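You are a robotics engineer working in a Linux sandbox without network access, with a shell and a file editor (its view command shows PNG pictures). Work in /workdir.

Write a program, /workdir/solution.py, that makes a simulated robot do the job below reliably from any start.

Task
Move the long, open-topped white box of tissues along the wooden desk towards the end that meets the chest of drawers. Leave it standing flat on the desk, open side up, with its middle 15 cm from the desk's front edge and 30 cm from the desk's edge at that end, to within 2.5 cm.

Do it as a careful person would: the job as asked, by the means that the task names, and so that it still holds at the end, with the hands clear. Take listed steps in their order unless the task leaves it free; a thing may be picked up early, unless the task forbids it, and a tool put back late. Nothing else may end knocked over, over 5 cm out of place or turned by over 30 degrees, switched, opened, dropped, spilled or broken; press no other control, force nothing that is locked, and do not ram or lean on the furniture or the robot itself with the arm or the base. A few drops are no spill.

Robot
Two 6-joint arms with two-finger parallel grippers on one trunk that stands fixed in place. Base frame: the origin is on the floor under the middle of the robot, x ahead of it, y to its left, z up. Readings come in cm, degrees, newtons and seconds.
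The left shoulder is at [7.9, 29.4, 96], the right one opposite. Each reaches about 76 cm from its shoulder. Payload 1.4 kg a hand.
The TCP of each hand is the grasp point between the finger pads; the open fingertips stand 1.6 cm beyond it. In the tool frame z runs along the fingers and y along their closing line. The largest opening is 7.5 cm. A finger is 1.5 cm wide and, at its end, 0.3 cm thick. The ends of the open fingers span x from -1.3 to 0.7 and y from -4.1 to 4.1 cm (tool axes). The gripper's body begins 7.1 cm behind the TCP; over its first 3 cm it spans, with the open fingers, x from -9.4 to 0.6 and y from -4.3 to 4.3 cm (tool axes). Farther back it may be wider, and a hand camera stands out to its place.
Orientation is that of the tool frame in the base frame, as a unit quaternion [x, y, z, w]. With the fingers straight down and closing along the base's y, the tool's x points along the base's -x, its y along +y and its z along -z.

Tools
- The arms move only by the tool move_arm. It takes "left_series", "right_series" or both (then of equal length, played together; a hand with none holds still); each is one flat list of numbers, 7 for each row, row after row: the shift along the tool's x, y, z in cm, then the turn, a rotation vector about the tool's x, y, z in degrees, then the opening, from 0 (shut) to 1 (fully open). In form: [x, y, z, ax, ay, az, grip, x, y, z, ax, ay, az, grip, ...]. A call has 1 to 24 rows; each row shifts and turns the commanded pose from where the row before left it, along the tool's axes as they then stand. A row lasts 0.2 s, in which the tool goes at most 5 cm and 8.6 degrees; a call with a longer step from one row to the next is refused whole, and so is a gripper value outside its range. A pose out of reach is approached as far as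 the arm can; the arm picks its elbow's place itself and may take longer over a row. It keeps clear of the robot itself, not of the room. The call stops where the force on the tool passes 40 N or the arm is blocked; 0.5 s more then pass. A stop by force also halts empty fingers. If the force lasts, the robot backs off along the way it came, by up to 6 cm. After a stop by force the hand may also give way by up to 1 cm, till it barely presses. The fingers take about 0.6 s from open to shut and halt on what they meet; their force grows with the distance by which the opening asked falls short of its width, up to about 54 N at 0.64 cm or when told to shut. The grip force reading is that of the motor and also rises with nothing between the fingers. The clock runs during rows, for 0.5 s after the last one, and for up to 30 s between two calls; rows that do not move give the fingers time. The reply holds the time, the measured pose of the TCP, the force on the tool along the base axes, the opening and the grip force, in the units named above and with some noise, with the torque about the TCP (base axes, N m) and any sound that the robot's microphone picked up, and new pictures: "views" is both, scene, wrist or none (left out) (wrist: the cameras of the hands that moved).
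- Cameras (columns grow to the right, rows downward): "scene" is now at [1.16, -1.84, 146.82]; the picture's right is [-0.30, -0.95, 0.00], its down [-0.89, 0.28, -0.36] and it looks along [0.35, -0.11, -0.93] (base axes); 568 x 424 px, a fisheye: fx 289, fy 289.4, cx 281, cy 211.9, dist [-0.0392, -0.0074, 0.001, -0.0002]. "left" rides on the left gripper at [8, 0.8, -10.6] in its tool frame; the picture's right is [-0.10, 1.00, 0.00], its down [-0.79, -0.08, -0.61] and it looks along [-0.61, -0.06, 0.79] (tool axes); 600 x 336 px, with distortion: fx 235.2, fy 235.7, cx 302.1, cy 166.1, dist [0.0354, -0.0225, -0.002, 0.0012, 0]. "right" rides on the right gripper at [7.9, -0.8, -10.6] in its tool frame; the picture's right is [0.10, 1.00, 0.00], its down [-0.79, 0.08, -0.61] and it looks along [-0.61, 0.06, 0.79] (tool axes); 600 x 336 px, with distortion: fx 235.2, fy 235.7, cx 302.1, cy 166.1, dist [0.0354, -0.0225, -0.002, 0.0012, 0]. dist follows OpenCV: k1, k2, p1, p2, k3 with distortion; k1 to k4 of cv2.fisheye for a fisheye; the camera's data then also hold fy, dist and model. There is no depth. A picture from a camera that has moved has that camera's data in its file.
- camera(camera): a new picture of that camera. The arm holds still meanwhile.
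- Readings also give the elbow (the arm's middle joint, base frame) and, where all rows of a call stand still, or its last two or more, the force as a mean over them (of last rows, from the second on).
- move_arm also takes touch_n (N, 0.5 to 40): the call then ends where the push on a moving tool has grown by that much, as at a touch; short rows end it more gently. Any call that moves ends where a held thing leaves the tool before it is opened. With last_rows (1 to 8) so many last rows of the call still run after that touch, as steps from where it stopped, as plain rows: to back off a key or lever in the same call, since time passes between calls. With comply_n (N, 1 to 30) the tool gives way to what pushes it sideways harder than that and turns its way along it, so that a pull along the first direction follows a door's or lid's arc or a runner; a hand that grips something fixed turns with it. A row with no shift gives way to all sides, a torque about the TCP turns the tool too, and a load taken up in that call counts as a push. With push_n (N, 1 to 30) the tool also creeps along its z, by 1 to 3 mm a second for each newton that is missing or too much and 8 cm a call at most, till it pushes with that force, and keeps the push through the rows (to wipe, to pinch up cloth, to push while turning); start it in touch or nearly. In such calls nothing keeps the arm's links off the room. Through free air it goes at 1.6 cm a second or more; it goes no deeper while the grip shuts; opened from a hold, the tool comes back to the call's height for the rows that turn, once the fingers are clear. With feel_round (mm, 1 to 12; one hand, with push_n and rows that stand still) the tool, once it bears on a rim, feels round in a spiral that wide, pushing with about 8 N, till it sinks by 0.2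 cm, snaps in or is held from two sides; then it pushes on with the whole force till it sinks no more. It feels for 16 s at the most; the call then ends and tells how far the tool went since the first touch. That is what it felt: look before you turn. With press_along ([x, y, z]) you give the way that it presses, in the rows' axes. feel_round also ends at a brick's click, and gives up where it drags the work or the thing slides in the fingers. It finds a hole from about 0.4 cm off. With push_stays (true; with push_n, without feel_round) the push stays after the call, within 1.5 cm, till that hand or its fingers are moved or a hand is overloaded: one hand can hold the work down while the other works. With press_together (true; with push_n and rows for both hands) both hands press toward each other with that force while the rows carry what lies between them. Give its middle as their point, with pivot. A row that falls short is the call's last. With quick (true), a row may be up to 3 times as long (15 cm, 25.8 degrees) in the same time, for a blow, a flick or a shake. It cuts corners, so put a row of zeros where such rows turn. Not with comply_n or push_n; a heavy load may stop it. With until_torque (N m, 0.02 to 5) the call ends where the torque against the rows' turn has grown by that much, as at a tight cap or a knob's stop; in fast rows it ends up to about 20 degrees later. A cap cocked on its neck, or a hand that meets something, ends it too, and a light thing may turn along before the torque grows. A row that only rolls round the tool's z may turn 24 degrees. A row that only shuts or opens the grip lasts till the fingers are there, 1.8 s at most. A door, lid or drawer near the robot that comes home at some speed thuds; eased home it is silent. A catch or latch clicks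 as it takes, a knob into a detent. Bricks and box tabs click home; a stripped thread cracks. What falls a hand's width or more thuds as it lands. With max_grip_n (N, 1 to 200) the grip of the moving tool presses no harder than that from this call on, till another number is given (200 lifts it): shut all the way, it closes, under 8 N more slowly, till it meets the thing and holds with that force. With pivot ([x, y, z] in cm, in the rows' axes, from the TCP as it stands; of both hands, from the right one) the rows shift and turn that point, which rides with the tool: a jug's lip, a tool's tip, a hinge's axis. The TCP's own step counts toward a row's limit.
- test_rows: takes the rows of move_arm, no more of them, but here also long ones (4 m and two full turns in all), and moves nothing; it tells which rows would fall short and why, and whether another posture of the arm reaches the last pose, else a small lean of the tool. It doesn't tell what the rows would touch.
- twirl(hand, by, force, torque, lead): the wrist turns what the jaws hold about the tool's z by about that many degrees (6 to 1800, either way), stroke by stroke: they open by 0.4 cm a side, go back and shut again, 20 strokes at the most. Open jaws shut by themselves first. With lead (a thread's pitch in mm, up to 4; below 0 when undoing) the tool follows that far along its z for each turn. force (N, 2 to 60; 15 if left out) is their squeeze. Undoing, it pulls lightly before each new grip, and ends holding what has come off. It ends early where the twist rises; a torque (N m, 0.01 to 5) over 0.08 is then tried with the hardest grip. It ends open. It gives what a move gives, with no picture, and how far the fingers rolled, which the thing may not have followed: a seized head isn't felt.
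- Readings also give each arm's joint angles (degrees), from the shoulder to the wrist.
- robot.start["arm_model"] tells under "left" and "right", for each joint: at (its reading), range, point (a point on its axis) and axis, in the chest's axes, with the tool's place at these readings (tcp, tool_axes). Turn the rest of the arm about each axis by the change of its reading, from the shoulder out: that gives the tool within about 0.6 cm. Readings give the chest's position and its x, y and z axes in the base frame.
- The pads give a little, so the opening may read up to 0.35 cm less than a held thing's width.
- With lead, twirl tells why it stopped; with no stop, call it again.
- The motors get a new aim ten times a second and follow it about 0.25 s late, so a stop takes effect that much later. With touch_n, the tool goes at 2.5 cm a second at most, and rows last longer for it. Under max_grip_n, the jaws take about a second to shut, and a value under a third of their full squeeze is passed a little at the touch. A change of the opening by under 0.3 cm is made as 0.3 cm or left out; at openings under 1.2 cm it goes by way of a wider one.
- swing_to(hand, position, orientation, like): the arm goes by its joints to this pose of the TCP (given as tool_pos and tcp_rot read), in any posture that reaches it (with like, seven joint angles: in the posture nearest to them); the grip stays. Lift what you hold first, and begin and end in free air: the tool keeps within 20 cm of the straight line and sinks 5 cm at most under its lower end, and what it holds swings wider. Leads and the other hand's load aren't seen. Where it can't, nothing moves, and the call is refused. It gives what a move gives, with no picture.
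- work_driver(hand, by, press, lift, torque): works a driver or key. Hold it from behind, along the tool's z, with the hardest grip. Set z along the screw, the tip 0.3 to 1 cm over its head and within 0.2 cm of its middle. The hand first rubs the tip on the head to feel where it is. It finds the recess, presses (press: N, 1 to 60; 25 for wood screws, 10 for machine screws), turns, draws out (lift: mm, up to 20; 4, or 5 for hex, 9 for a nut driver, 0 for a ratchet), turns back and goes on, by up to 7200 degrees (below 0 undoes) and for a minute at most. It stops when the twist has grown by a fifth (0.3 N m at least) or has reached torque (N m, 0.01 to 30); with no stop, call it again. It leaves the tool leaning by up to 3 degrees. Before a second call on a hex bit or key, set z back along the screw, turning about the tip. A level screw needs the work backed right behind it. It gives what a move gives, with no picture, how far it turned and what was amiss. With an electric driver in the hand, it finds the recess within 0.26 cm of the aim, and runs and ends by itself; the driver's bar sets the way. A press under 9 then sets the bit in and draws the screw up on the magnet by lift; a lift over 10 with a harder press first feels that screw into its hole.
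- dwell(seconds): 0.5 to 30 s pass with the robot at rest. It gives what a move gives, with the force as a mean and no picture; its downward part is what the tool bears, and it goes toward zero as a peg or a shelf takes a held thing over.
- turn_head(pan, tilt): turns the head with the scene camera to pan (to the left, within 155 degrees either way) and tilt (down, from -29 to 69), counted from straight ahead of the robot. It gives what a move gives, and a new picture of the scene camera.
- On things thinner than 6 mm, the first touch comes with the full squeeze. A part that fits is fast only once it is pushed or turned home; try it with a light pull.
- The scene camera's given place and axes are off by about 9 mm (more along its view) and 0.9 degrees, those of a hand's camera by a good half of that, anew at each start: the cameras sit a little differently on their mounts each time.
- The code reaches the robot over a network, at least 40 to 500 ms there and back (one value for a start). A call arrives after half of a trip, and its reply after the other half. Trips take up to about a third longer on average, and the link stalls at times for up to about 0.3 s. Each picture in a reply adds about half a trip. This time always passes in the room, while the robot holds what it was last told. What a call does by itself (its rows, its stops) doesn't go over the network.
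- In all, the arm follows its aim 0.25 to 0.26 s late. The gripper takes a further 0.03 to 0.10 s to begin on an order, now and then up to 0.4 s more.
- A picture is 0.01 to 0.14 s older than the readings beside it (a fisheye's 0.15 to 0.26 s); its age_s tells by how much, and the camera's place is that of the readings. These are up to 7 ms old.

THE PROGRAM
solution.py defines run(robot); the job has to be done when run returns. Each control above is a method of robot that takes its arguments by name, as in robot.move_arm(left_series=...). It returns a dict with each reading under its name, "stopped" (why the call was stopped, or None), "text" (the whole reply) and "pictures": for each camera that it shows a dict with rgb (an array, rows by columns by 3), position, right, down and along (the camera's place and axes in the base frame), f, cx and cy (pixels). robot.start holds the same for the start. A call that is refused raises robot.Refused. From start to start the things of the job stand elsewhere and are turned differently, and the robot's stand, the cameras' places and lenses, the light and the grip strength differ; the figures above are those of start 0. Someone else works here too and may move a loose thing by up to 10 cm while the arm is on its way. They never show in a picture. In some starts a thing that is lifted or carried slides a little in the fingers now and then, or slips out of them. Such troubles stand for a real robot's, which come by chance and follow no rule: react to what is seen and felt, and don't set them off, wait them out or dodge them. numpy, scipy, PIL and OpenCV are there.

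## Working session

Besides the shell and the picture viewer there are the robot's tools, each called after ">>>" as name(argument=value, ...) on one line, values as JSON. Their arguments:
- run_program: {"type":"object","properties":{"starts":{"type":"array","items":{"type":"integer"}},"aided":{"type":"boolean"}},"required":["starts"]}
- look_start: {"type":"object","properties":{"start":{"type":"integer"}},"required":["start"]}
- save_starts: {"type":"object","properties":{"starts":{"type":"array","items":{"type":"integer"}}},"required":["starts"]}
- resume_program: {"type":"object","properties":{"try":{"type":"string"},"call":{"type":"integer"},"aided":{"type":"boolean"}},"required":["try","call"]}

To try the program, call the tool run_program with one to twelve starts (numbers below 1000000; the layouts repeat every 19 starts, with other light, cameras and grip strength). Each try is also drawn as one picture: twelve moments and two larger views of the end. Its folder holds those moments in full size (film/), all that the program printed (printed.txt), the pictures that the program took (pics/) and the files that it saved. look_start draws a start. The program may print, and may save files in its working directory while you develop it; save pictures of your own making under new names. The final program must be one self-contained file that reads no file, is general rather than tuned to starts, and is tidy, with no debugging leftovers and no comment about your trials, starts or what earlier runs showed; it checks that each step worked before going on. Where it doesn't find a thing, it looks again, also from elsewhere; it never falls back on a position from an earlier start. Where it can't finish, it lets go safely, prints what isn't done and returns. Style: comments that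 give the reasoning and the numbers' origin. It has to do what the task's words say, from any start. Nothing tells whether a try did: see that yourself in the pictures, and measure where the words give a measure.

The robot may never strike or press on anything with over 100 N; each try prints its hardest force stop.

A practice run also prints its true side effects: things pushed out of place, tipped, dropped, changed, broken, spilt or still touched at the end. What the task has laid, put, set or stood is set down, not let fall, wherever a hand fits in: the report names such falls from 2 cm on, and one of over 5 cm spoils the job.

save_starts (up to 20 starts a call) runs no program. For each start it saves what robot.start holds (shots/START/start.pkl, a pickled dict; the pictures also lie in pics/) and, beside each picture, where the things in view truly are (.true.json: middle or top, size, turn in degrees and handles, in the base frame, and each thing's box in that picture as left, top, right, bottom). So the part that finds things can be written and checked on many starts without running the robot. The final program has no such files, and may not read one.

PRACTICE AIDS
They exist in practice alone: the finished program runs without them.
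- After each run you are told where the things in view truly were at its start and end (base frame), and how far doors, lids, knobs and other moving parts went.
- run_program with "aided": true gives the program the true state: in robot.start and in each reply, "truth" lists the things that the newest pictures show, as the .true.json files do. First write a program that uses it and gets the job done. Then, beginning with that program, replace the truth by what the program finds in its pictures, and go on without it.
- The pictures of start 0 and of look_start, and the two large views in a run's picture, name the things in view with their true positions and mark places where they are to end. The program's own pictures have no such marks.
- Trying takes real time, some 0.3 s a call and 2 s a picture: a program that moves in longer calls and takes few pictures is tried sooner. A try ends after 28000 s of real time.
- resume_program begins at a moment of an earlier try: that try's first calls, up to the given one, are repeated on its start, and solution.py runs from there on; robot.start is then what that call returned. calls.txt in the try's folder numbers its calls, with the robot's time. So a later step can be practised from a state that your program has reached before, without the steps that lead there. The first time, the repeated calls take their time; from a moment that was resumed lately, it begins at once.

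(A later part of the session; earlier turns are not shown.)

View /workdir/dev/m1.png

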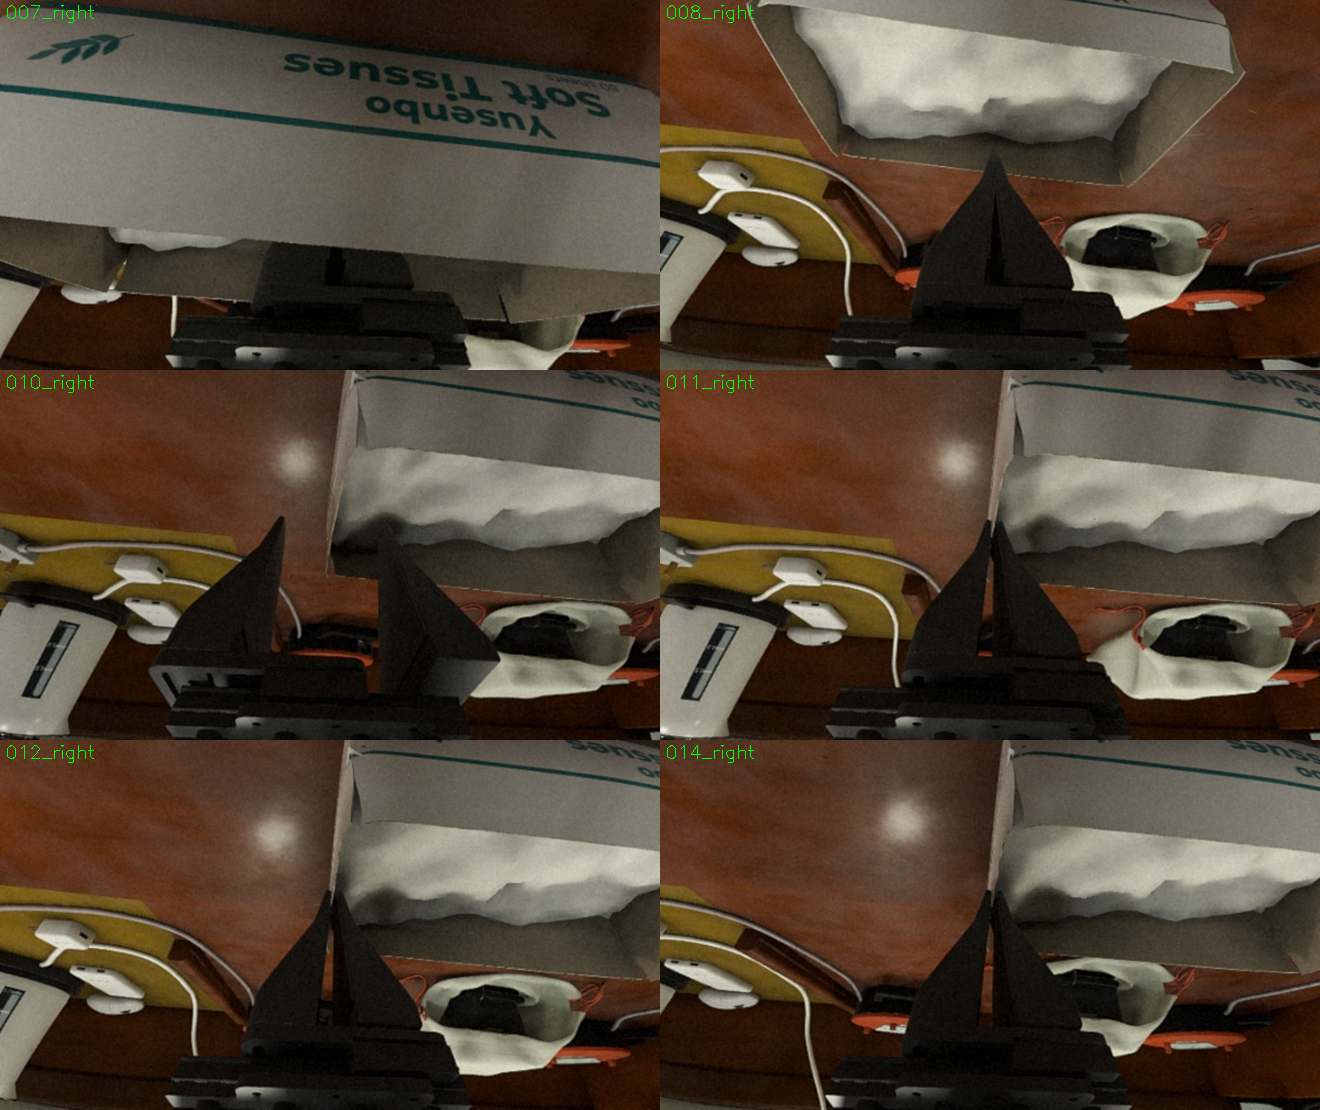

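View /workdir/dev/m2.png

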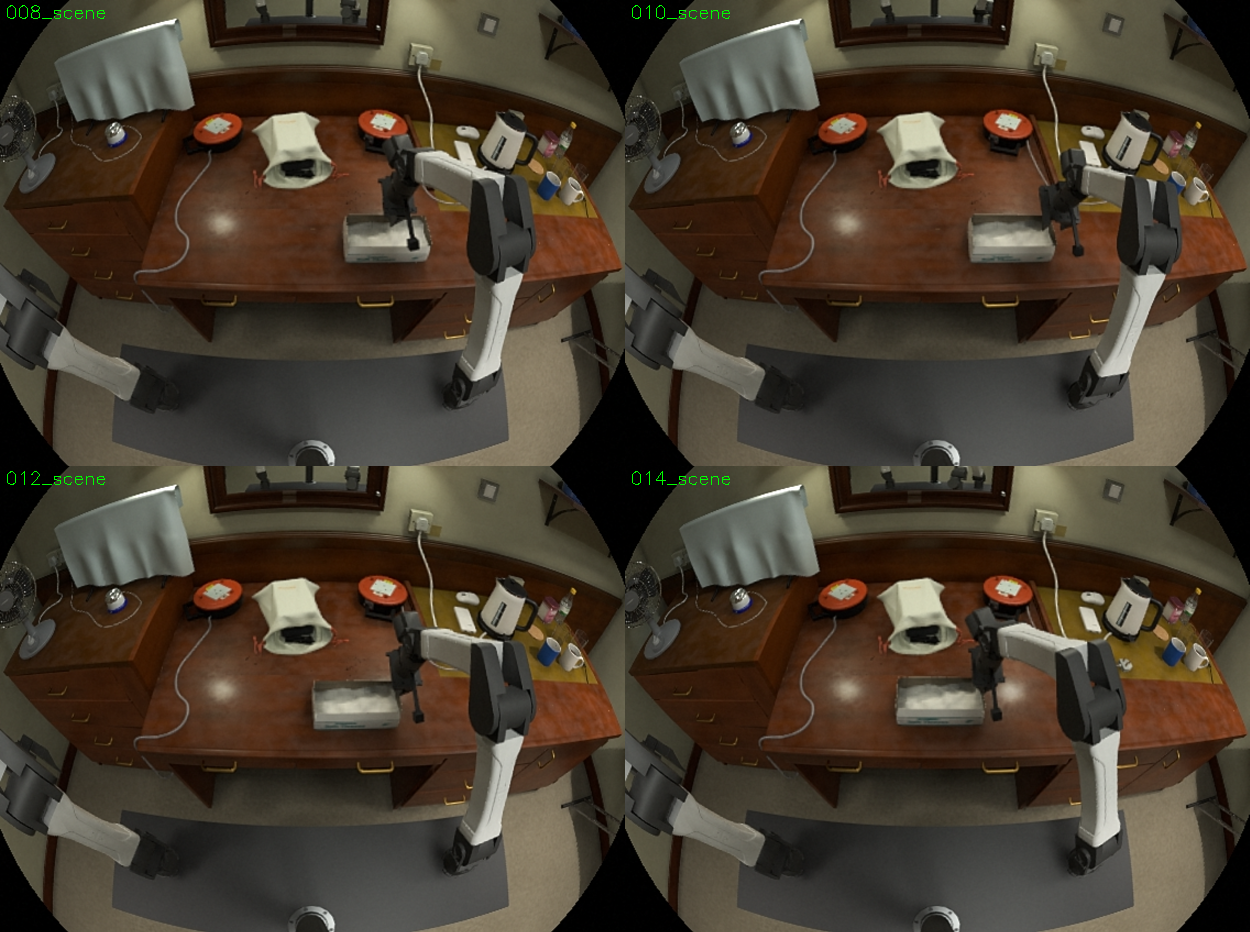

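```bash
cd /workdir; cat > solution.py <<'E'
import json
import numpy as np
from scipy.spatial.transform import Rotation as Rot

DESK_Z=75.0
BOX_L,BOX_W,BOX_H=23.2,11.8,7.2
TRUTH={}
LOG=[]
def note(r,tag=''):
    for t in r.get('truth') or []:
        TRUTH[t['name']]=t
def turn_z(a):
    return Rot.from_euler('z',a).as_matrix()
def limited(v,m):
    n=np.linalg.norm(v)
    return v if n<=m else v*m/n
def rotvec(R): return Rot.from_matrix(R).as_rotvec()
def rotmat(v): return Rot.from_rotvec(v).as_matrix()
def hand_axes(heading,lean):
    return turn_z(heading)@Rot.from_euler('y',-lean,degrees=True).as_matrix()@np.diag([-1.,1,-1])

class Arm:
    def __init__(self,robot,hand):
        self.robot,self.hand=robot,hand
        start=robot.start
        m=start['arm_model'][hand]
        chest=np.array(start['chest position']);axes=np.array(start['chest axes']).T
        self.used=[i for i,a in enumerate(m['axis']) if any(a)]
        self.q0=np.radians(m['at'])[self.used];self.limits=np.radians(m['range'])[self.used]
        self.points=np.array(m['point'])[self.used]@axes.T+chest
        self.axes=np.array(m['axis'])[self.used]@axes.T
        self.axes/=np.linalg.norm(self.axes,axis=1)[:,None]
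        self.tcp0=axes@m['tcp']+chest;self.rot0=axes@np.array(m['tool_axes']).T
        self.side=1 if hand=='left' else -1
        self.read(start);self.aim_pos,self.aim_rot=self.pos,self.rot;self.grip=1.0
    def read(self,r):
        h=self.hand
        self.pos=np.array(r[h+'_tool_pos'],float);self.rot=Rot.from_quat(r[h+'_tcp_rot']).as_matrix()
        self.q=np.radians(r[h+'_joint angles'])[self.used];self.width=r[h+'_width'];note(r)
    def forward(self,q):
        R,t,P,A=np.eye(3),np.zeros(3),[],[]
        for p,a,r in zip(self.points,self.axes,rotmat(self.axes*(q-self.q0)[:,None])):
            P.append(R@p+t);A.append(R@a)
            t=t+R@(p-r@p);R=R@r
        return R@self.tcp0+t,R@self.rot0,np.array(P),np.array(A)
    def solve(self,pos,rot,q=None):
        if q is None:
            d=pos-self.points[0]
            q=np.array([-self.side*np.arctan2(d[1],d[0]),*np.radians([40,70,50,90]),0])
        lo,hi=self.limits[:,0]+0.1,self.limits[:,1]-0.1
        lo[2]=np.radians(30)
        for _ in range(25):
            p,R,P,A=self.forward(q)
            e=np.r_[pos-p,20*rotvec(rot@R.T)]
            if np.linalg.norm(e)<0.1: return q
            J=np.vstack([np.cross(A,p-P).T,20*A.T])
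            q=np.clip(q+limited(np.linalg.solve(J.T@J+np.eye(6),J.T@e),0.5),lo,hi)
        return None
    def move(self,pos=None,rot=None,grip=None,step=4.0,rest=0,**kw):
        p0=self.pos+limited(self.aim_pos-self.pos,1.0)
        R0=rotmat(limited(rotvec(self.aim_rot@self.rot.T),0.03))@self.rot
        pos=p0 if pos is None else np.array(pos,float);rot=R0 if rot is None else rot
        self.grip=self.grip if grip is None else grip
        turn=rotvec(R0.T@rot)
        n=int(max(1,np.ceil(np.linalg.norm(pos-p0)/step),np.ceil(np.degrees(np.linalg.norm(turn))/7)))
        rows=[[*((R0@rotmat(turn*i/n)).T@(pos-p0)/n),*np.degrees(turn/n),self.grip] for i in range(n)]
        rows+=[[0]*6+[self.grip]]*rest
        for i in range(0,len(rows),24):
            r=self.robot.move_arm(**{self.hand+'_series':np.ravel(rows[i:i+24]).tolist()},**kw)
            if r['stopped']: break
        self.read(r)
        self.aim_pos,self.aim_rot=(self.pos,self.rot) if r['stopped'] else (pos,rot)
        h=self.hand;b=TRUTH.get('tissue box',{})
        print(h,'cmd',np.round(pos,1),'err',np.round(self.pos-pos,1),np.round(np.degrees(rotvec(self.rot@rot.T)),1),r['stopped'],r[h+'_contact_force'],r[h+'_width'],r[h+'_grasp_force'],r['time_s'],b.get('centre'),b.get('yaw'),b.get('tilt'))
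        return r
    def park(self):
        if self.pos[2]<95: self.move([*self.pos[:2],97])
        self.move([14,55*self.side,100],hand_axes(np.radians(75)*self.side,0),grip=1.0)

def wall_grip(box,wall,lean):
    a=box[2]+wall*np.pi/2
    n=np.array([np.cos(a),np.sin(a)])
    half=(BOX_L if wall%2==0 else BOX_W)/2-0.3
    heading=(a-np.pi/2+np.pi/2)%np.pi-np.pi/2
    return np.array([*(box[:2]+half*n),DESK_Z+BOX_H-1.2]),hand_axes(heading,lean)

def plan(arms,box,goal):
    n=int(np.ceil(np.linalg.norm(goal[:2]-box[:2])/2))+1
    path=np.linspace(box,goal,n)
    best=None
    for arm in arms:
        for wall in range(4):
            if abs(np.sin(box[2]+wall*np.pi/2))<0.6: continue
            for lean in (15,25,35,45):
                p,R=wall_grip(box,wall,lean)
                q=arm.solve(p-11*R[:,2],R);k=-1
                while q is not None and k<n-1:
                    q=arm.solve(*wall_grip(path[k+1],wall,lean),q)
                    k+=q is not None
                if k<1: continue
                own=arm.side*np.sin(box[2]+wall*np.pi/2)>0
                cost=2*(n-1-k)+(10 if k<n-1 else 0)+0.6*(lean-15)+(0 if own else 30)
                if best is None or cost<best[0]: best=(cost,arm,wall,lean,path[k])
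    return best

def run(robot):
    arms=[Arm(robot,'left'),Arm(robot,'right')]
    def shot(r,tag):
        note(r)
        LOG.append(dict(tag=tag,t=r['time_s'],box=TRUTH['tissue box'],desk=TRUTH['desk front strip'],r={k:v for k,v in r.items() if k not in('text','truth')}))
    def true_box():
        b=TRUTH['tissue box'];return np.array([*b['centre'][:2],np.radians(b['yaw'])])
    for a in arms: a.park()
    r=robot.turn_head(pan=5,tilt=52);shot(r,'survey')
    d=TRUTH['desk front strip']['top']
    goal=np.array([d[0]+1.5,d[1]+65,true_box()[2]])
    for _ in range(4):
        box=true_box()
        if np.linalg.norm(box[:2]-goal[:2])<1.0: break
        _,arm,wall,lean,end=plan(arms,box,goal)
        print('PLAN',arm.hand,wall,lean,box,end)
        for _ in range(3):
            p,R=wall_grip(box,wall,lean)
            h=p-11*R[:,2]
            if arm.pos[2]>96: arm.move([*h[:2],97],R)
            r=arm.move(h,R,rest=1,views='both');shot(r,'hover_'+arm.hand)
            if np.linalg.norm(true_box()-box)<0.5: break
            box=true_box()
        r=arm.move(p,R,step=1,touch_n=12,rest=1,views='both');shot(r,'down_'+arm.hand)
        r=arm.move(grip=0,max_grip_n=10,views='both');shot(r,'shut_'+arm.hand)
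        z=arm.pos[2];box=true_box();p0=arm.pos.copy()
        p1,R1=wall_grip(end,wall,lean)
        n=int(np.ceil(np.linalg.norm(p1-p0)/12))
        for i in range(1,n+1):
            t=p0+(p1-p0)*i/n;t[2]=z+(arm.aim_pos[2]-arm.pos[2])
            r=arm.move(t,R1,step=2,rest=1,**({'views':'both'} if i==n else {}))
        shot(r,'held_'+arm.hand)
        arm.move(grip=0.5)
        arm.move(arm.pos-11*R[:,2],R,step=2)
        arm.park()
        shot(robot.camera(camera='scene'),'survey')
    import pickle
    pickle.dump(dict(log=LOG,arm_model=robot.start['arm_model']),open('log.pkl','wb'))
    print('END',true_box(),goal)
E
```

```text
(no output)
```

>>> run_program(starts=[1,2,3], aided=true)

```text
start 1: the program crashed; ended at 34 s after 16 calls; force stops 0; side effects: none; picture: runs/004_start1/film.png
truly, at the start (base frame, cm): tissue box middle [56.1, -11.9, 78.6], turned -90.0 degrees; desk front strip top [54.5, -40.0, 75.0], turned -90.0 degrees; pencil drawer middle [61.2, 31.5, 64.4], slid to 0.0 (shut 0.0, open 31.2)
truly, at the end (base frame, cm): tissue box middle [52.9, -2.5, 78.6], turned -89.0 degrees; desk front strip top [54.5, -40.0, 75.0], turned -90.0 degrees
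truly, parts that move: pencil drawer slides from 0 (shut) to 312 (open) mm: 0 at the start, 0 to 0 on the way, 0 at the end; cable drawer slides from 0 (shut) to 312 (open) mm: 0 at the start, 0 to 0 on the way, 0 at the end; front tripod leg turns from 0 (shut) to 55 (open) degrees: -0 at the start, -0 to -0 on the way, -0 at the end; lower tripod leg turns from 0 (shut) to 55 (open) degrees: -0 at the start, -0 to -0 on the way, -0 at the end; rear tripod leg turns from 0 (shut) to 55 (open) degrees: -0 at the start, -0 to -0 on the way, -0 at the end; hard case clasp turns from 0 (shut) to 100 (open) degrees: 0 at the start, 0 to 0 on the way, 0 at the end
  0.2] [0.3 0.1 0. ] None [-1.4, -4.4, -1.5] 7.5 0.0 3.6 [56.1, -11.9, 78.6] -90.0 0
right cmd [ 14. -55. 100.] err [-0.1  0.1 -0. ] [-0.2  0.1  0.4] None [-0.4, 3.8, -2.7] 7.5 0.1 6.4 [56.1, -11.9, 78.6] -90.0 0
PLAN left 2 35 [ 56.1        -11.9         -1.57079633] [56.         25.         -1.57079633]
left cmd [49.8 -0.6 97. ] err [-0.3  0.1  0.1] [-0.5  0.1  0.1] None [-3.6, 4.5, -1.4] 7.5 0.1 11.9 [56.1, -11.9, 78.6] -90.0 0
left cmd [49.8 -0.6 90. ] err [-0.  -0.1  0.6] [-0.6 -0.2 -0.1] None [-0.9, 0.6, 1.4] 7.5 0.0 13.1 [56.1, -11.9, 78.6] -90.0 0
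left cmd [56.1 -0.6 81. ] err [-5.3  0.   7. ] [ 0.4  0.6 -0. ] stopped in row 4 (left hand): the force on the tool changed by as much as was asked; the commanded pose now lies on the row's line, as far along as the tool got [-1.1, 1.0, -0.6] 7.5 0.0 15.2 [53.1, -3.1, 78.6] -89.0 0
left cmd [50.8 -0.6 88. ] err [-0.1 -0.1 -0. ] [ 0.  -0.1 -0.1] None [0.1, 0.8, -0.3] 0.0 44.7 20.5 [52.9, -2.5, 78.6] -89.0 0
left cmd [52.   8.6 88. ] err [-0.1 -0.1 -0.3] [0.5 0.6 0.2] None [4.9, -3.9, -0.5] 0.0 44.3 22.4 [52.9, -2.5, 78.6] -89.0 0
left cmd [53.4 17.8 88.2] err [-0.  -0.  -0.2] [0.4 0.4 0.4] None [7.4, -3.0, -0.7] 0.0 44.1 24.2 [52.9, -2.5, 78.6] -89.0 0
left cmd [54.7 27.1 88.2] err [-0.1  0.  -0.4] [0.1 0.4 0.4] None [3.8, -1.1, 0.0] 0.0 44.1 26.0 [52.9, -2.5, 78.6] -89.0 0
left cmd [56.  36.3 88.4] err [-0.1  0.   0.4] [ 0.1 -0.7  0.4] None [-9.4, -1.5, 0.3] 0.0 44.5 27.8 [52.9, -2.5, 78.6] -89.0 0
left cmd [56.  36.3 88.4] err [-0.1  0.   0.5] [-0.2 -0.9  0.2] None [-4.0, -1.0, 0.1] 3.81 0.1 28.9 [52.9, -2.5, 78.6] -89.0 0
left cmd [49.6 36.3 97.8] err [ 0.3  0.  -0.1] [-0.3 -0.5  0.1] None [6.8, 0.4, 0.8] 3.81 0.1 30.7 [52.9, -2.5, 78.6] -89.0 0
left cmd [ 14.  55. 100.] err [-0.2 -0.1 -0.1] [ 0.1 -0.8  0. ] None [-1.3, -5.5, -2.9] 7.5 0.0 33.8 [52.9, -2.5, 78.6] -89.0 0
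Traceback (most recent call last):
  File "solution.py", line 141, in run
    shot(robot.camera(camera='scene'),'survey')
    ~~~~^^^^^^^^^^^^^^^^^^^^^^^^^^^^^^^^^^^^^^^
  File "solution.py", line 110, in shot
    LOG.append(dict(tag=tag,t=r['time_s'],box=TRUTH['tissue box'],desk=TRUTH['desk front strip'],r={k:v for k,v in r.items() if k not in('text','truth')}))
                              ~^^^^^^^^^^
KeyError: 'time_s'

start 2: the program crashed; ended at 38 s after 16 calls; force stops 0; side effects: none; picture: runs/004_start2/film.png
truly, at the start (base frame, cm): tissue box middle [47.8, -26.0, 78.6], turned -90.0 degrees; desk front strip top [49.5, -40.0, 75.0], turned -90.0 degrees
truly, at the end (base frame, cm): tissue box middle [47.8, -26.0, 78.6], turned -90.0 degrees; desk front strip top [49.5, -40.0, 75.0], turned -90.0 degrees
truly, parts that move: cable drawer slides from 0 (shut) to 312 (open) mm: 0 at the start, 0 to 0 on the way, 0 at the end; front tripod leg turns from 0 (shut) to 55 (open) degrees: -0 at the start, -0 to -0 on the way, -0 at the end; hard case clasp turns from 0 (shut) to 100 (open) degrees: 0 at the start, 0 to 0 on the way, 0 at the end; lower tripod leg turns from 0 (shut) to 55 (open) degrees: -0 at the start, -0 to -0 on the way, -0 at the end; rear tripod leg turns from 0 (shut) to 55 (open) degrees: -0 at the start, -0 to -0 on the way, -0 at the end; pencil drawer slides from 0 (shut) to 312 (open) mm: 0 at the start, 0 to 0 on the way, 0 at the end
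 [-0.3  0.2  0.7] None [-0.6, 4.9, -1.5] 7.5 0.0 5.9 [47.8, -26.0, 78.6] -90.0 0
PLAN left 2 45 [ 47.8        -26.          -1.57079633] [51.         25.         -1.57079633]
left cmd [ 40.  -14.7  97. ] err [ 0.  -0.   0.3] [-1.2 -0.2 -0. ] None [-4.9, 9.5, -3.2] 7.5 0.0 12.0 [47.8, -26.0, 78.6] -90.0 0
left cmd [ 40.  -14.7  88.8] err [-0.   0.1 -0.8] [0.4 0.8 0.2] None [3.6, -7.6, 0.1] 7.5 0.0 13.4 [47.8, -26.0, 78.6] -90.0 0
left cmd [ 47.8 -14.7  81. ] err [-7. -0.  7.] [-0.2 -0.  -0.1] stopped in row 3 (left hand): the force on the tool changed by as much as was asked; the commanded pose now lies on the row's line, as far along as the tool got [1.5, -2.0, 0.6] 7.5 0.1 15.2 [47.8, -26.0, 78.6] -90.0 0
left cmd [ 40.8 -14.8  88. ] err [ 0.   0.1 -0. ] [ 0.3  0.1 -0. ] None [-1.5, 3.7, 0.0] 0.0 41.7 20.7 [47.8, -26.0, 78.6] -90.0 0
left cmd [42.8 -4.5 88. ] err [-0.1  0.  -0.5] [0.6 0.3 0.4] None [2.9, -4.2, -0.6] 0.0 41.2 23.0 [47.8, -26.0, 78.6] -90.0 0
left cmd [44.9  5.7 88.5] err [-0.1  0.1 -0.3] [0.5 0.5 0.3] None [3.2, -3.2, 0.4] 0.0 41.7 25.0 [47.8, -26.0, 78.6] -90.0 0
left cmd [46.9 15.9 88.3] err [-0.  -0.1 -0.1] [0.3 0.7 0.1] None [2.1, -2.2, 0.0] 0.0 41.9 27.1 [47.8, -26.0, 78.6] -90.0 0
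left cmd [49.  26.1 88.1] err [-0.2 -0.1 -0.2] [0.  0.7 0.3] None [0.9, -0.2, 0.2] 0.0 41.2 29.1 [47.8, -26.0, 78.6] -90.0 0
left cmd [51.  36.3 88.2] err [-0.1  0.1  0.2] [ 0.1 -0.3  0.3] None [-4.5, -2.2, 1.0] 0.0 41.6 31.2 [47.8, -26.0, 78.6] -90.0 0
left cmd [51.  36.3 88.2] err [-0.1  0.   0.2] [ 0.2 -0.4  0.2] None [0.4, 0.0, -0.4] 3.8 0.1 32.8 [47.8, -26.0, 78.6] -90.0 0
left cmd [43.1 36.3 96.2] err [0.4 0.  0.3] [ 0.2 -0.2  0.4] None [3.9, 0.0, 1.3] 3.8 0.0 34.6 [47.8, -26.0, 78.6] -90.0 0
left cmd [ 14.  55. 100.] err [ 0.  -0.4  0.2] [-0.  -0.2 -0.5] None [-1.4, -5.7, -3.4] 7.5 0.1 37.9 [47.8, -26.0, 78.6] -90.0 0
Traceback (most recent call last):
  File "solution.py", line 141, in run
    shot(robot.camera(camera='scene'),'survey')
    ~~~~^^^^^^^^^^^^^^^^^^^^^^^^^^^^^^^^^^^^^^^
  File "solution.py", line 110, in shot
    LOG.append(dict(tag=tag,t=r['time_s'],box=TRUTH['tissue box'],desk=TRUTH['desk front strip'],r={k:v for k,v in r.items() if k not in('text','truth')}))
                              ~^^^^^^^^^^
KeyError: 'time_s'

start 3: the program crashed; ended at 41 s after 17 calls; force stops 0; side effects: none; picture: runs/004_start3/film.png
truly, at the start (base frame, cm): tissue box middle [57.1, -29.3, 78.6], turned -90.0 degrees; desk front strip top [49.5, -45.0, 75.0], turned -90.0 degrees
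truly, at the end (base frame, cm): tissue box middle [51.0, 20.3, 78.6], turned -87.0 degrees; desk front strip top [49.5, -45.0, 75.0], turned -90.0 degrees
truly, parts that move: cable drawer slides from 0 (shut) to 312 (open) mm: 0 at the start, 0 to 0 on the way, 0 at the end; top desk drawer slides from 0 (shut) to 343 (open) mm: 0 at the start, 0 to 0 on the way, 0 at the end; kettle switch turns from 0 (shut) to 14 (open) degrees: 0 at the start, 0 to 0 on the way, 0 at the end; front tripod leg turns from 0 (shut) to 55 (open) degrees: -0 at the start, -0 to -0 on the way, -0 at the end; hard case clasp turns from 0 (shut) to 100 (open) degrees: 0 at the start, 0 to 0 on the way, 0 at the end; drum of reel number fifteen turns from 0 (shut) to 360 (open) degrees: -29 at the start, -29 to -29 on the way, -29 at the end; pencil drawer slides from 0 (shut) to 312 (open) mm: 0 at the start, 0 to 0 on the way, 0 at the end; lower tripod leg turns from 0 (shut) to 55 (open) degrees: -0 at the start, -0 to -0 on the way, -0 at the end
0.1  0.4] None [0.3, 0.4, -1.6] 7.5 0.1 6.3 [57.1, -29.3, 78.6] -90.0 0
PLAN right 0 35 [ 57.1        -29.3         -1.57079633] [51.         20.         -1.57079633]
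right cmd [ 50.8 -40.6  97. ] err [-0.5  0.1  0.2] [-0.1  0.6 -0.5] None [-1.1, 0.2, 0.0] 7.5 0.1 10.7 [57.1, -29.3, 78.6] -90.0 0
right cmd [ 50.8 -40.6  90. ] err [ 0.3 -0.2  0.6] [-0.3 -0.3 -0.3] None [0.5, 0.5, 2.2] 7.5 0.1 11.9 [57.1, -29.3, 78.6] -90.0 0
right cmd [ 57.1 -40.6  81. ] err [-0.5  0.1  0.2] [0.  0.4 0.3] None [-4.2, 0.6, 0.8] 7.5 0.0 17.4 [57.1, -29.3, 78.6] -90.0 0
right cmd [ 57.1 -40.6  81. ] err [-0.   0.1  0.4] [ 0.9 -0.2 -0.7] None [-1.6, 0.7, 1.2] 0.36 17.9 22.9 [57.2, -29.4, 78.7] -89.0 0
right cmd [ 55.9 -30.6  81. ] err [ 0.4 -0.3  0.1] [ 0.7 -0.5 -0.3] None [4.4, -2.2, 0.3] 0.36 17.9 25.1 [56.0, -19.8, 78.6] -87.0 0
right cmd [ 54.6 -20.8  81.3] err [-0.   0.  -0.1] [ 0.8 -0.2 -0.3] None [0.9, -1.0, -1.6] 0.34 16.5 27.0 [54.5, -9.4, 78.7] -87.0 0
right cmd [ 53.4 -11.   81.6] err [-0.1 -0.  -0.1] [ 0.2 -0.   0.1] None [-5.1, -2.9, -0.2] 0.32 11.5 28.8 [53.1, 0.5, 78.8] -87.0 1
right cmd [52.2 -1.1 81.5] err [-0.1 -0.   0.1] [0.1 0.2 0. ] None [-5.1, -4.0, -0.7] 0.32 11.1 30.7 [51.8, 10.5, 78.9] -87.0 1
right cmd [51.   8.7 81.3] err [ 0.2 -0.1  0.3] [0.1 0.2 0. ] None [-5.9, -6.9, 0.0] 0.32 11.2 32.5 [51.0, 20.4, 78.8] -87.0 1
right cmd [51.   8.7 81.3] err [ 0.3 -0.   0.4] [ 0.4  0.1 -0. ] None [-5.9, -6.5, -0.2] 3.72 0.0 33.7 [51.0, 20.3, 78.6] -87.0 0
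right cmd [45.   8.7 90.7] err [ 0.1  0.  -0.9] [-0.3  0.9  0.3] None [0.2, -1.4, -1.6] 3.72 0.1 35.6 [51.0, 20.3, 78.6] -87.0 0
right cmd [45.1  8.7 97. ] err [-0.  -0.1  0.9] [ 1.1 -0.2  0.3] None [-1.8, -3.2, 0.3] 3.72 0.0 36.7 [51.0, 20.3, 78.6] -87.0 0
right cmd [ 14. -55. 100.] err [0.3 0.7 0. ] [-0.  -0.3 -0.2] None [-2.1, 5.7, -4.3] 7.5 0.0 40.9 [51.0, 20.3, 78.6] -87.0 0
Traceback (most recent call last):
  File "solution.py", line 141, in run
    shot(robot.camera(camera='scene'),'survey')
    ~~~~^^^^^^^^^^^^^^^^^^^^^^^^^^^^^^^^^^^^^^^
  File "solution.py", line 110, in shot
    LOG.append(dict(tag=tag,t=r['time_s'],box=TRUTH['tissue box'],desk=TRUTH['desk front strip'],r={k:v for k,v in r.items() if k not in('text','truth')}))
                              ~^^^^^^^^^^
KeyError: 'time_s'
```

```bash
cd /workdir; python3 - <<'E'
s=open('solution.py').read()
s=s.replace("t=r['time_s'],box","t=r.get('time_s'),box")
s=s.replace("        print(h,'cmd'","        say(h,'cmd'").replace("        print('PLAN'","        say('PLAN'")
s=s.replace("def turn_z(a):","def say(*a):\n    print(*a,file=open('moves.txt','a'))\ndef turn_z(a):")
s=s.replace("        r=arm.move(p,R,step=1,touch_n=12,rest=1,views='both');shot(r,'down_'+arm.hand)\n",
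"""        r=arm.move(p-5*R[:,2],R,step=1.5,rest=1,views='both');shot(r,'near_'+arm.hand)
        if np.linalg.norm(true_box()-box)>0.5:
            arm.move(h,R);arm.park();shot(robot.camera(camera='scene'),'survey');continue
        r=arm.move(p,R,step=1,touch_n=15,rest=1,views='both');shot(r,'down_'+arm.hand)
""")
s=s.replace("    print('END',true_box(),goal)","    print('END',true_box()-goal)")
open('solution.py','w').write(s)
E
grep -n "near_" solution.py
```

```text
131:        r=arm.move(p-5*R[:,2],R,step=1.5,rest=1,views='both');shot(r,'near_'+arm.hand)
```

>>> run_program(starts=[1,2,4,5,6,7,8,9,10], aided=true)

```text
start 1: the program ran to its end; ended at 61 s after 29 calls; force stops 0; side effects: none; picture: runs/005_start1/film.png
truly, at the start (base frame, cm): tissue box middle [56.1, -11.9, 78.6], turned -90.0 degrees; desk front strip top [54.5, -40.0, 75.0], turned -90.0 degrees; pencil drawer middle [61.2, 31.5, 64.4], slid to 0.0 (shut 0.0, open 31.2)
truly, at the end (base frame, cm): tissue box middle [55.2, 25.5, 78.6], turned -93.0 degrees; desk front strip top [54.5, -40.0, 75.0], turned -90.0 degrees
truly, parts that move: pencil drawer slides from 0 (shut) to 312 (open) mm: 0 at the start, 0 to 0 on the way, 0 at the end; cable drawer slides from 0 (shut) to 312 (open) mm: 0 at the start, 0 to 0 on the way, 0 at the end; front tripod leg turns from 0 (shut) to 55 (open) degrees: -0 at the start, -0 to -0 on the way, -0 at the end; lower tripod leg turns from 0 (shut) to 55 (open) degrees: -0 at the start, -0 to -0 on the way, -0 at the end; rear tripod leg turns from 0 (shut) to 55 (open) degrees: -0 at the start, -0 to -0 on the way, -0 at the end; hard case clasp turns from 0 (shut) to 100 (open) degrees: 0 at the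 start, 0 to 0 on the way, 0 at the end
END [-0.8         0.5        -0.05235988]

start 2: the program ran to its end; ended at 42 s after 18 calls; force stops 0; side effects: none; picture: runs/005_start2/film.png
truly, at the start (base frame, cm): tissue box middle [47.8, -26.0, 78.6], turned -90.0 degrees; desk front strip top [49.5, -40.0, 75.0], turned -90.0 degrees
truly, at the end (base frame, cm): tissue box middle [50.2, 24.6, 78.6], turned -90.0 degrees; desk front strip top [49.5, -40.0, 75.0], turned -90.0 degrees
truly, parts that move: cable drawer slides from 0 (shut) to 312 (open) mm: 0 at the start, 0 to 0 on the way, 0 at the end; front tripod leg turns from 0 (shut) to 55 (open) degrees: -0 at the start, -0 to -0 on the way, -0 at the end; hard case clasp turns from 0 (shut) to 100 (open) degrees: 0 at the start, 0 to 0 on the way, 0 at the end; lower tripod leg turns from 0 (shut) to 55 (open) degrees: -0 at the start, -0 to -0 on the way, -0 at the end; rear tripod leg turns from 0 (shut) to 55 (open) degrees: -0 at the start, -0 to -0 on the way, -0 at the end; pencil drawer slides from 0 (shut) to 312 (open) mm: 0 at the start, 0 to 0 on the way, 0 at the end
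END [-0.8 -0.4  0. ]

start 4: the program ran to its end; ended at 79 s after 36 calls; force stops 0; side effects: none; picture: runs/005_start4/film.png
truly, at the start (base frame, cm): tissue box middle [62.3, -8.9, 78.6], turned -90.0 degrees; desk front strip top [54.5, -40.0, 75.0], turned -90.0 degrees; pencil drawer middle [61.2, 31.5, 64.4], slid to 0.0 (shut 0.0, open 31.2); top desk drawer middle [62.3, -60.0, 59.9], slid to 0.0 (shut 0.0, open 34.3); plug charger middle [76.2, -50.0, 76.2], turned -86.0 degrees; plug of reel number fifteen middle [73.8, -63.6, 77.2], turned 6.0 degrees
truly, at the end (base frame, cm): tissue box middle [56.8, 24.6, 78.6], turned -89.0 degrees; desk front strip top [54.5, -40.0, 75.0], turned -90.0 degrees
truly, parts that move: pencil drawer slides from 0 (shut) to 312 (open) mm: 0 at the start, 0 to 0 on the way, 0 at the end; top desk drawer slides from 0 (shut) to 343 (open) mm: 0 at the start, 0 to 0 on the way, 0 at the end; hard case clasp turns from 0 (shut) to 100 (open) degrees: 0 at the start, 0 to 0 on the way, 0 at the end; front tripod leg turns from 0 (shut) to 55 (open) degrees: -0 at the start, -0 to -0 on the way, -0 at the end; lower tripod leg turns from 0 (shut) to 55 (open) degrees: -0 at the start, -0 to -0 on the way, -0 at the end; rear tripod leg turns from 0 (shut) to 55 (open) degrees: -0 at the start, -0 to -0 on the way, -0 at the end; cable drawer slides from 0 (shut) to 312 (open) mm: 0 at the start, 0 to 0 on the way, 0 at the end
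END [ 0.8        -0.4         0.01745329]

start 5: the program ran to its end; ended at 104 s after 49 calls; force stops 0; side effects: none; picture: runs/005_start5/film.png
truly, at the start (base frame, cm): tissue box middle [45.1, -15.3, 78.6], turned -90.0 degrees; desk front strip top [49.5, -45.0, 75.0], turned -90.0 degrees; pencil drawer middle [56.2, 26.5, 64.4], slid to 0.0 (shut 0.0, open 31.2); cable drawer middle [56.2, -18.7, 64.4], slid to 0.0 (shut 0.0, open 31.2)
truly, at the end (base frame, cm): tissue box middle [52.1, 20.8, 78.6], turned -84.0 degrees; desk front strip top [49.5, -45.0, 75.0], turned -90.0 degrees
truly, parts that move: pencil drawer slides from 0 (shut) to 312 (open) mm: 0 at the start, 0 to 0 on the way, 0 at the end; cable drawer slides from 0 (shut) to 312 (open) mm: 0 at the start, 0 to 0 on the way, 0 at the end; front tripod leg turns from 0 (shut) to 55 (open) degrees: -0 at the start, -0 to -0 on the way, -0 at the end; lower tripod leg turns from 0 (shut) to 55 (open) degrees: -0 at the start, -0 to -0 on the way, -0 at the end; rear tripod leg turns from 0 (shut) to 55 (open) degrees: -0 at the start, -0 to -0 on the way, -0 at the end; hard case clasp turns from 0 (shut) to 100 (open) degrees: 0 at the start, 0 to 0 on the way, 0 at the end
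END [1.1        0.8        0.10471976]

start 6: the program ran to its end; ended at 64 s after 29 calls; force stops 0; side effects: none; picture: runs/005_start6/film.png
truly, at the start (base frame, cm): tissue box middle [58.4, -36.0, 78.6], turned -90.0 degrees; desk front strip top [49.5, -50.0, 75.0], turned -90.0 degrees
truly, at the end (base frame, cm): tissue box middle [51.2, 14.6, 78.6], turned -88.0 degrees; desk front strip top [49.5, -50.0, 75.0], turned -90.0 degrees
truly, parts that move: cable drawer slides from 0 (shut) to 312 (open) mm: 0 at the start, 0 to 0 on the way, 0 at the end; top desk drawer slides from 0 (shut) to 343 (open) mm: 0 at the start, 0 to 0 on the way, 0 at the end; kettle switch turns from 0 (shut) to 14 (open) degrees: 0 at the start, 0 to 0 on the way, 0 at the end; drum of reel number fifteen turns from 0 (shut) to 360 (open) degrees: -29 at the start, -29 to -29 on the way, -29 at the end; hard case clasp turns from 0 (shut) to 100 (open) degrees: 0 at the start, 0 to 0 on the way, 0 at the end; front tripod leg turns from 0 (shut) to 55 (open) degrees: -0 at the start, -0 to -0 on the way, -0 at the end; lower tripod leg turns from 0 (shut) to 55 (open) degrees: -0 at the start, -0 to -0 on the way, -0 at the end; rear tripod leg turns from 0 (shut) to 55 (open) degrees: -0 at the start, -0 to -0 on the way, -0 at the end
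END [ 0.2        -0.4         0.03490659]

start 7: the program ran to its end; ended at 130 s after 52 calls; force stops 0; side effects: none; picture: runs/005_start7/film.png
truly, at the start (base frame, cm): tissue box middle [46.2, -35.0, 78.6], turned -90.0 degrees; desk front strip top [49.5, -50.0, 75.0], turned -90.0 degrees; cable drawer middle [56.2, -23.7, 64.4], slid to 0.0 (shut 0.0, open 31.2); right drawstring knot middle [77.8, -16.9, 75.4], turned -79.0 degrees; right drawstring middle [75.7, -4.6, 78.4]; folded mini tripod middle [77.0, -5.9, 76.3], turned -96.0 degrees
truly, at the end (base frame, cm): tissue box middle [52.0, 14.4, 78.6], turned -87.0 degrees; desk front strip top [49.5, -50.0, 75.0], turned -90.0 degrees
truly, parts that move: cable drawer slides from 0 (shut) to 312 (open) mm: 0 at the start, 0 to 0 on the way, 0 at the end; top desk drawer slides from 0 (shut) to 343 (open) mm: 0 at the start, 0 to 0 on the way, 0 at the end; front tripod leg turns from 0 (shut) to 55 (open) degrees: -0 at the start, -0 to -0 on the way, -0 at the end; lower tripod leg turns from 0 (shut) to 55 (open) degrees: -0 at the start, -0 to -0 on the way, -0 at the end; hard case clasp turns from 0 (shut) to 100 (open) degrees: 0 at the start, 0 to 0 on the way, 0 at the end; rear tripod leg turns from 0 (shut) to 55 (open) degrees: -0 at the start, -0 to -0 on the way, -0 at the end; pencil drawer slides from 0 (shut) to 312 (open) mm: 0 at the start, 0 to 0 on the way, 0 at the end
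END [ 1.         -0.6         0.05235988]

start 8: the program ran to its end; ended at 43 s after 16 calls; force stops 0; side effects: none; picture: runs/005_start8/film.png
truly, at the start (base frame, cm): tissue box middle [59.9, -12.5, 78.6], turned -90.0 degrees; desk front strip top [54.5, -50.0, 75.0], turned -90.0 degrees
truly, at the end (base frame, cm): tissue box middle [55.7, 14.8, 78.6], turned -87.0 degrees; desk front strip top [54.5, -50.0, 75.0], turned -90.0 degrees
truly, parts that move: cable drawer slides from 0 (shut) to 312 (open) mm: 0 at the start, 0 to 0 on the way, 0 at the end; hard case clasp turns from 0 (shut) to 100 (open) degrees: 0 at the start, 0 to 0 on the way, 0 at the end; front tripod leg turns from 0 (shut) to 55 (open) degrees: -0 at the start, -0 to -0 on the way, -0 at the end; rear tripod leg turns from 0 (shut) to 55 (open) degrees: -0 at the start, -0 to -0 on the way, -0 at the end; lower tripod leg turns from 0 (shut) to 55 (open) degrees: -0 at the start, -0 to -0 on the way, -0 at the end; pencil drawer slides from 0 (shut) to 312 (open) mm: 0 at the start, 0 to 0 on the way, 0 at the end
END [-0.3        -0.2         0.05235988]

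start 9: the program ran to its end; ended at 64 s after 29 calls; force stops 0; side effects: none; picture: runs/005_start9/film.png
truly, at the start (base frame, cm): tissue box middle [55.6, -35.3, 78.6], turned -90.0 degrees; desk front strip top [54.5, -50.0, 75.0], turned -90.0 degrees
truly, at the end (base frame, cm): tissue box middle [56.4, 14.2, 78.6], turned -91.0 degrees; desk front strip top [54.5, -50.0, 75.0], turned -90.0 degrees
truly, parts that move: cable drawer slides from 0 (shut) to 312 (open) mm: 0 at the start, 0 to 0 on the way, 0 at the end; top desk drawer slides from 0 (shut) to 343 (open) mm: 0 at the start, 0 to 0 on the way, 0 at the end; kettle switch turns from 0 (shut) to 14 (open) degrees: 0 at the start, 0 to 0 on the way, 0 at the end; front tripod leg turns from 0 (shut) to 55 (open) degrees: -0 at the start, -0 to -0 on the way, -0 at the end; lower tripod leg turns from 0 (shut) to 55 (open) degrees: -0 at the start, -0 to -0 on the way, -0 at the end; rear tripod leg turns from 0 (shut) to 55 (open) degrees: -0 at the start, -0 to -0 on the way, -0 at the end; pencil drawer slides from 0 (shut) to 312 (open) mm: 0 at the start, 0 to 0 on the way, 0 at the end; hard case clasp turns from 0 (shut) to 100 (open) degrees: 0 at the start, 0 to 0 on the way, 0 at the end
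END [ 0.4        -0.8        -0.01745329]

start 10: the program ran to its end; ended at 38 s after 17 calls; force stops 0; side effects: none; picture: runs/005_start10/film.png
truly, at the start (base frame, cm): tissue box middle [53.0, -6.1, 78.6], turned -90.0 degrees; desk front strip top [44.5, -40.0, 75.0], turned -90.0 degrees; plug charger middle [66.2, -50.0, 76.2], turned -86.0 degrees; plug of reel number fifteen middle [63.8, -63.6, 77.2], turned 6.0 degrees; top desk drawer middle [52.3, -60.0, 59.9], slid to 0.0 (shut 0.0, open 34.3); cable drawer middle [51.2, -13.7, 64.4], slid to 0.0 (shut 0.0, open 31.2)
truly, at the end (base frame, cm): tissue box middle [46.3, 25.3, 78.6], turned -90.0 degrees; desk front strip top [44.5, -40.0, 75.0], turned -90.0 degrees
truly, parts that move: top desk drawer slides from 0 (shut) to 343 (open) mm: 0 at the start, 0 to 0 on the way, 0 at the end; cable drawer slides from 0 (shut) to 312 (open) mm: 0 at the start, 0 to 0 on the way, 0 at the end; hard case clasp turns from 0 (shut) to 100 (open) degrees: 0 at the start, 0 to 0 on the way, 0 at the end; front tripod leg turns from 0 (shut) to 55 (open) degrees: -0 at the start, -0 to -0 on the way, -0 at the end; rear tripod leg turns from 0 (shut) to 55 (open) degrees: -0 at the start, -0 to -0 on the way, -0 at the end; lower tripod leg turns from 0 (shut) to 55 (open) degrees: -0 at the start, -0 to -0 on the way, -0 at the end; pencil drawer slides from 0 (shut) to 312 (open) mm: 0 at the start, 0 to 0 on the way, 0 at the end
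END [0.3 0.3 0. ]
```

```bash
cd /workdir; cp solution.py dev/aided.py; ls runs/005_start5; sed -n 3,32p runs/005_start5/moves.txt | cut -c1-170; echo; grep -h -E "stopped|PLAN" runs/005_start*/moves.txt | cut -c1-150
```

```text
calls.txt
film
film.png
log.pkl
moves.txt
pics
printed.txt
solution.py
PLAN left 2 15 [ 45.1        -15.3         -1.57079633] [51.         20.         -1.57079633]
left cmd [42.3 -4.  97. ] err [-1.1  1.8  0.6] [-1.1  0.1  2.4] None [-7.3, 6.7, -2.6] 7.5 0.0 11.3 [45.1, -15.3, 78.6] -90.0 0
left cmd [42.3 -4.  91.6] err [-0.3  0.7  0.1] [-0.3  0.1  1.6] None [2.2, -2.8, 2.1] 7.5 0.0 12.5 [45.1, -15.3, 78.6] -90.0 0
left cmd [43.8 -4.  85.8] err [-0.4  0.5  0.4] [-0.5 -0.3  1.3] None [1.8, -1.3, 0.7] 7.5 0.1 14.3 [45.1, -15.3, 78.6] -90.0 0
left cmd [45.1 -4.  81. ] err [-0.3  0.7  0.5] [-0.3 -0.5  1.3] None [-1.1, 0.0, 1.0] 7.5 0.1 17.2 [45.1, -15.3, 78.6] -90.0 0
left cmd [45.1 -4.  81. ] err [-0.5  0.9 -0.2] [-0.   0.4  1. ] None [-1.6, 0.1, 0.3] 0.32 54.6 22.6 [45.8, -14.2, 79.4] -86.0 4
left cmd [46.8  8.3 81. ] err [-0.6  0.4 -0.3] [-0.1  0.1  1. ] None [4.5, -3.7, -0.1] 0.36 11.7 24.9 [47.3, -2.5, 79.0] -86.0 2
left cmd [48.9 19.8 81.1] err [-0.7  0.7 -0.5] [0.5 0.1 1.1] None [5.1, -2.4, -0.4] 0.38 11.8 27.0 [49.3, 9.1, 78.9] -86.0 1
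left cmd [51.  31.3 81.3] err [-1.5  1.2 -0.4] [1.4 0.5 1.6] None [-5.2, -0.9, -2.1] 0.4 12.3 29.0 [50.8, 21.1, 78.9] -85.0 0
left cmd [50.3 31.8 81.1] err [-0.4  0.4  0.1] [ 0.3 -0.1  1. ] None [-4.8, 0.0, 0.1] 3.78 0.1 30.2 [50.8, 21.1, 78.6] -85.0 0
left cmd [47.1 32.2 91.8] err [-0.6  0.3 -0.7] [-0.   1.1  1. ] None [-4.1, -0.8, -2.2] 3.78 0.1 32.0 [50.8, 21.1, 78.6] -85.0 0
left cmd [46.5 32.5 97. ] err [-0.6  0.3 -0.7] [-0.   1.1  1.2] None [-2.5, -1.0, -2.9] 3.78 0.0 33.0 [50.8, 21.1, 78.6] -85.0 0
left cmd [ 14.  55. 100.] err [-0.7 -0.3 -0. ] [-0.3 -0.2  1.1] None [-2.0, -4.8, -3.9] 7.48 0.1 35.8 [50.8, 21.1, 78.6] -85.0 0
PLAN left 2 15 [50.8        21.1        -1.48352986] [51.         20.         -1.57079633]
left cmd [47.  32.1 97. ] err [-0.6  0.4  0.2] [-0.5 -0.2  1.4] None [-8.1, -0.7, -2.3] 7.48 0.1 38.9 [50.8, 21.1, 78.6] -85.0 0
left cmd [47.  32.1 91.6] err [-0.3  0.4  0.5] [-0.5 -0.5  1.3] None [0.2, -0.4, 2.0] 7.48 0.0 40.1 [50.8, 21.1, 78.6] -85.0 0
left cmd [48.5 32.2 85.8] err [-0.3  0.3  0.5] [-0.5 -0.5  1.3] None [-4.1, -0.4, 0.4] 7.48 0.0 41.9 [50.8, 21.1, 78.6] -85.0 0
left cmd [49.8 32.4 81. ] err [-0.3  0.4  0.7] [-0.5 -0.6  1.3] None [-0.1, 0.7, 1.8] 7.48 0.1 45.0 [50.8, 21.1, 78.6] -85.0 0
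left cmd [49.8 32.4 81. ] err [-0.3  0.4  0.5] [-0.3 -0.7  0.9] None [-3.5, 0.5, 1.4] 0.24 12.1 51.1 [51.8, 21.7, 78.7] -80.0 0
left cmd [51.  31.3 81. ] err [-0.5  0.9  0.5] [ 0.4 -0.5  2. ] None [-5.7, 0.3, 1.5] 0.24 12.2 52.3 [52.0, 21.2, 78.6] -84.0 0
left cmd [50.9 31.4 81.1] err [-0.4  0.5  0.4] [ 0.3 -0.4  1.3] None [-5.0, -0.7, 1.8] 3.76 0.1 53.4 [52.0, 21.2, 78.6] -84.0 0
left cmd [47.7 31.7 92.1] err [-0.5  0.1 -0.9] [-0.4  1.2  0.2] None [6.9, 0.7, -1.1] 3.76 0.1 55.2 [52.0, 21.2, 78.6] -84.0 0
left cmd [47.1 31.8 97. ] err [-0.5  0.1 -0.9] [-0.4  0.9  0.4] None [4.0, -0.5, -0.9] 3.76 0.0 56.3 [52.0, 21.2, 78.6] -84.0 0
left cmd [ 14.  55. 100.] err [-0.5 -0.2 -0. ] [-0.  -0.2  0.6] None [-0.2, -0.9, 0.0] 7.5 0.1 59.1 [52.0, 21.2, 78.6] -84.0 0
PLAN left 2 15 [52.         21.2        -1.46607657] [51.         20.         -1.57079633]
left cmd [48.  32.1 97. ] err [-0.5  0.1  0.2] [-0.5 -0.2  0.9] None [-9.2, -0.2, -3.9] 7.5 0.0 62.2 [52.0, 21.2, 78.6] -84.0 0
left cmd [48.  32.1 91.6] err [-0.3  0.1  0.5] [-0.6 -0.6  0.9] None [-0.5, 0.0, 2.7] 7.5 0.1 63.4 [52.0, 21.2, 78.6] -84.0 0
left cmd [49.5 32.3 85.8] err [-0.4  0.2  0.6] [-0.7 -0.2  0.9] None [-4.6, -1.1, 0.7] 7.5 0.1 65.2 [52.0, 21.2, 78.6] -84.0 0
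left cmd [50.8 32.4 81. ] err [-0.4  0.1  0.5] [-0.5 -0.2  0.8] None [0.3, 0.3, 2.1] 7.5 0.2 68.1 [52.0, 21.2, 78.6] -84.0 0
left cmd [50.8 32.4 81. ] err [-0.4  0.2  0.4] [-0.5 -0.2  0.6] None [-1.9, -0.8, 1.9] 0.24 13.6 73.5 [52.8, 21.5, 78.7] -79.0 1

PLAN left 2 35 [ 56.1        -11.9         -1.57079633] [56.         25.         -1.57079633]
PLAN left 2 15 [55.         25.         -1.60570291] [56.         25.         -1.57079633]
PLAN left 2 15 [53.         -6.1        -1.57079633] [46.         25.         -1.57079633]
PLAN left 2 45 [ 47.8        -26.          -1.57079633] [51.         25.         -1.57079633]
PLAN left 2 45 [62.3        -8.9        -1.57079633] [56.         25.         -1.57079633]
PLAN left 2 35 [62.         -3.1        -1.57079633] [56.         25.         -1.57079633]
PLAN left 2 15 [56.7        24.2        -1.57079633] [56.         25.         -1.57079633]
PLAN left 2 15 [ 45.1        -15.3         -1.57079633] [51.         20.         -1.57079633]
PLAN left 2 15 [50.8        21.1        -1.48352986] [51.         20.         -1.57079633]
PLAN left 2 15 [52.         21.2        -1.46607657] [51.         20.         -1.57079633]
PLAN left 2 15 [52.         20.9        -1.46607657] [51.         20.         -1.57079633]
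PLAN right 0 25 [ 58.4        -36.          -1.57079633] [51.         15.         -1.57079633]
PLAN left 2 15 [50.3        13.6        -1.53588974] [51.         15.         -1.57079633]
PLAN right 0 25 [ 46.2        -35.          -1.57079633] [51.         15.         -1.57079633]
PLAN left 2 15 [51.8        13.5        -1.58824962] [51.         15.         -1.57079633]
PLAN left 2 15 [52.1        14.1        -1.53588974] [51.         15.         -1.57079633]
PLAN left 2 15 [52.         14.3        -1.51843645] [51.         15.         -1.57079633]
PLAN right 0 35 [ 59.9        -12.5         -1.57079633] [56.         15.         -1.57079633]
PLAN right 0 35 [ 55.6        -35.3         -1.57079633] [56.         15.         -1.57079633]
PLAN left 2 15 [56.8        14.         -1.65806279] [56.         15.         -1.57079633]
```

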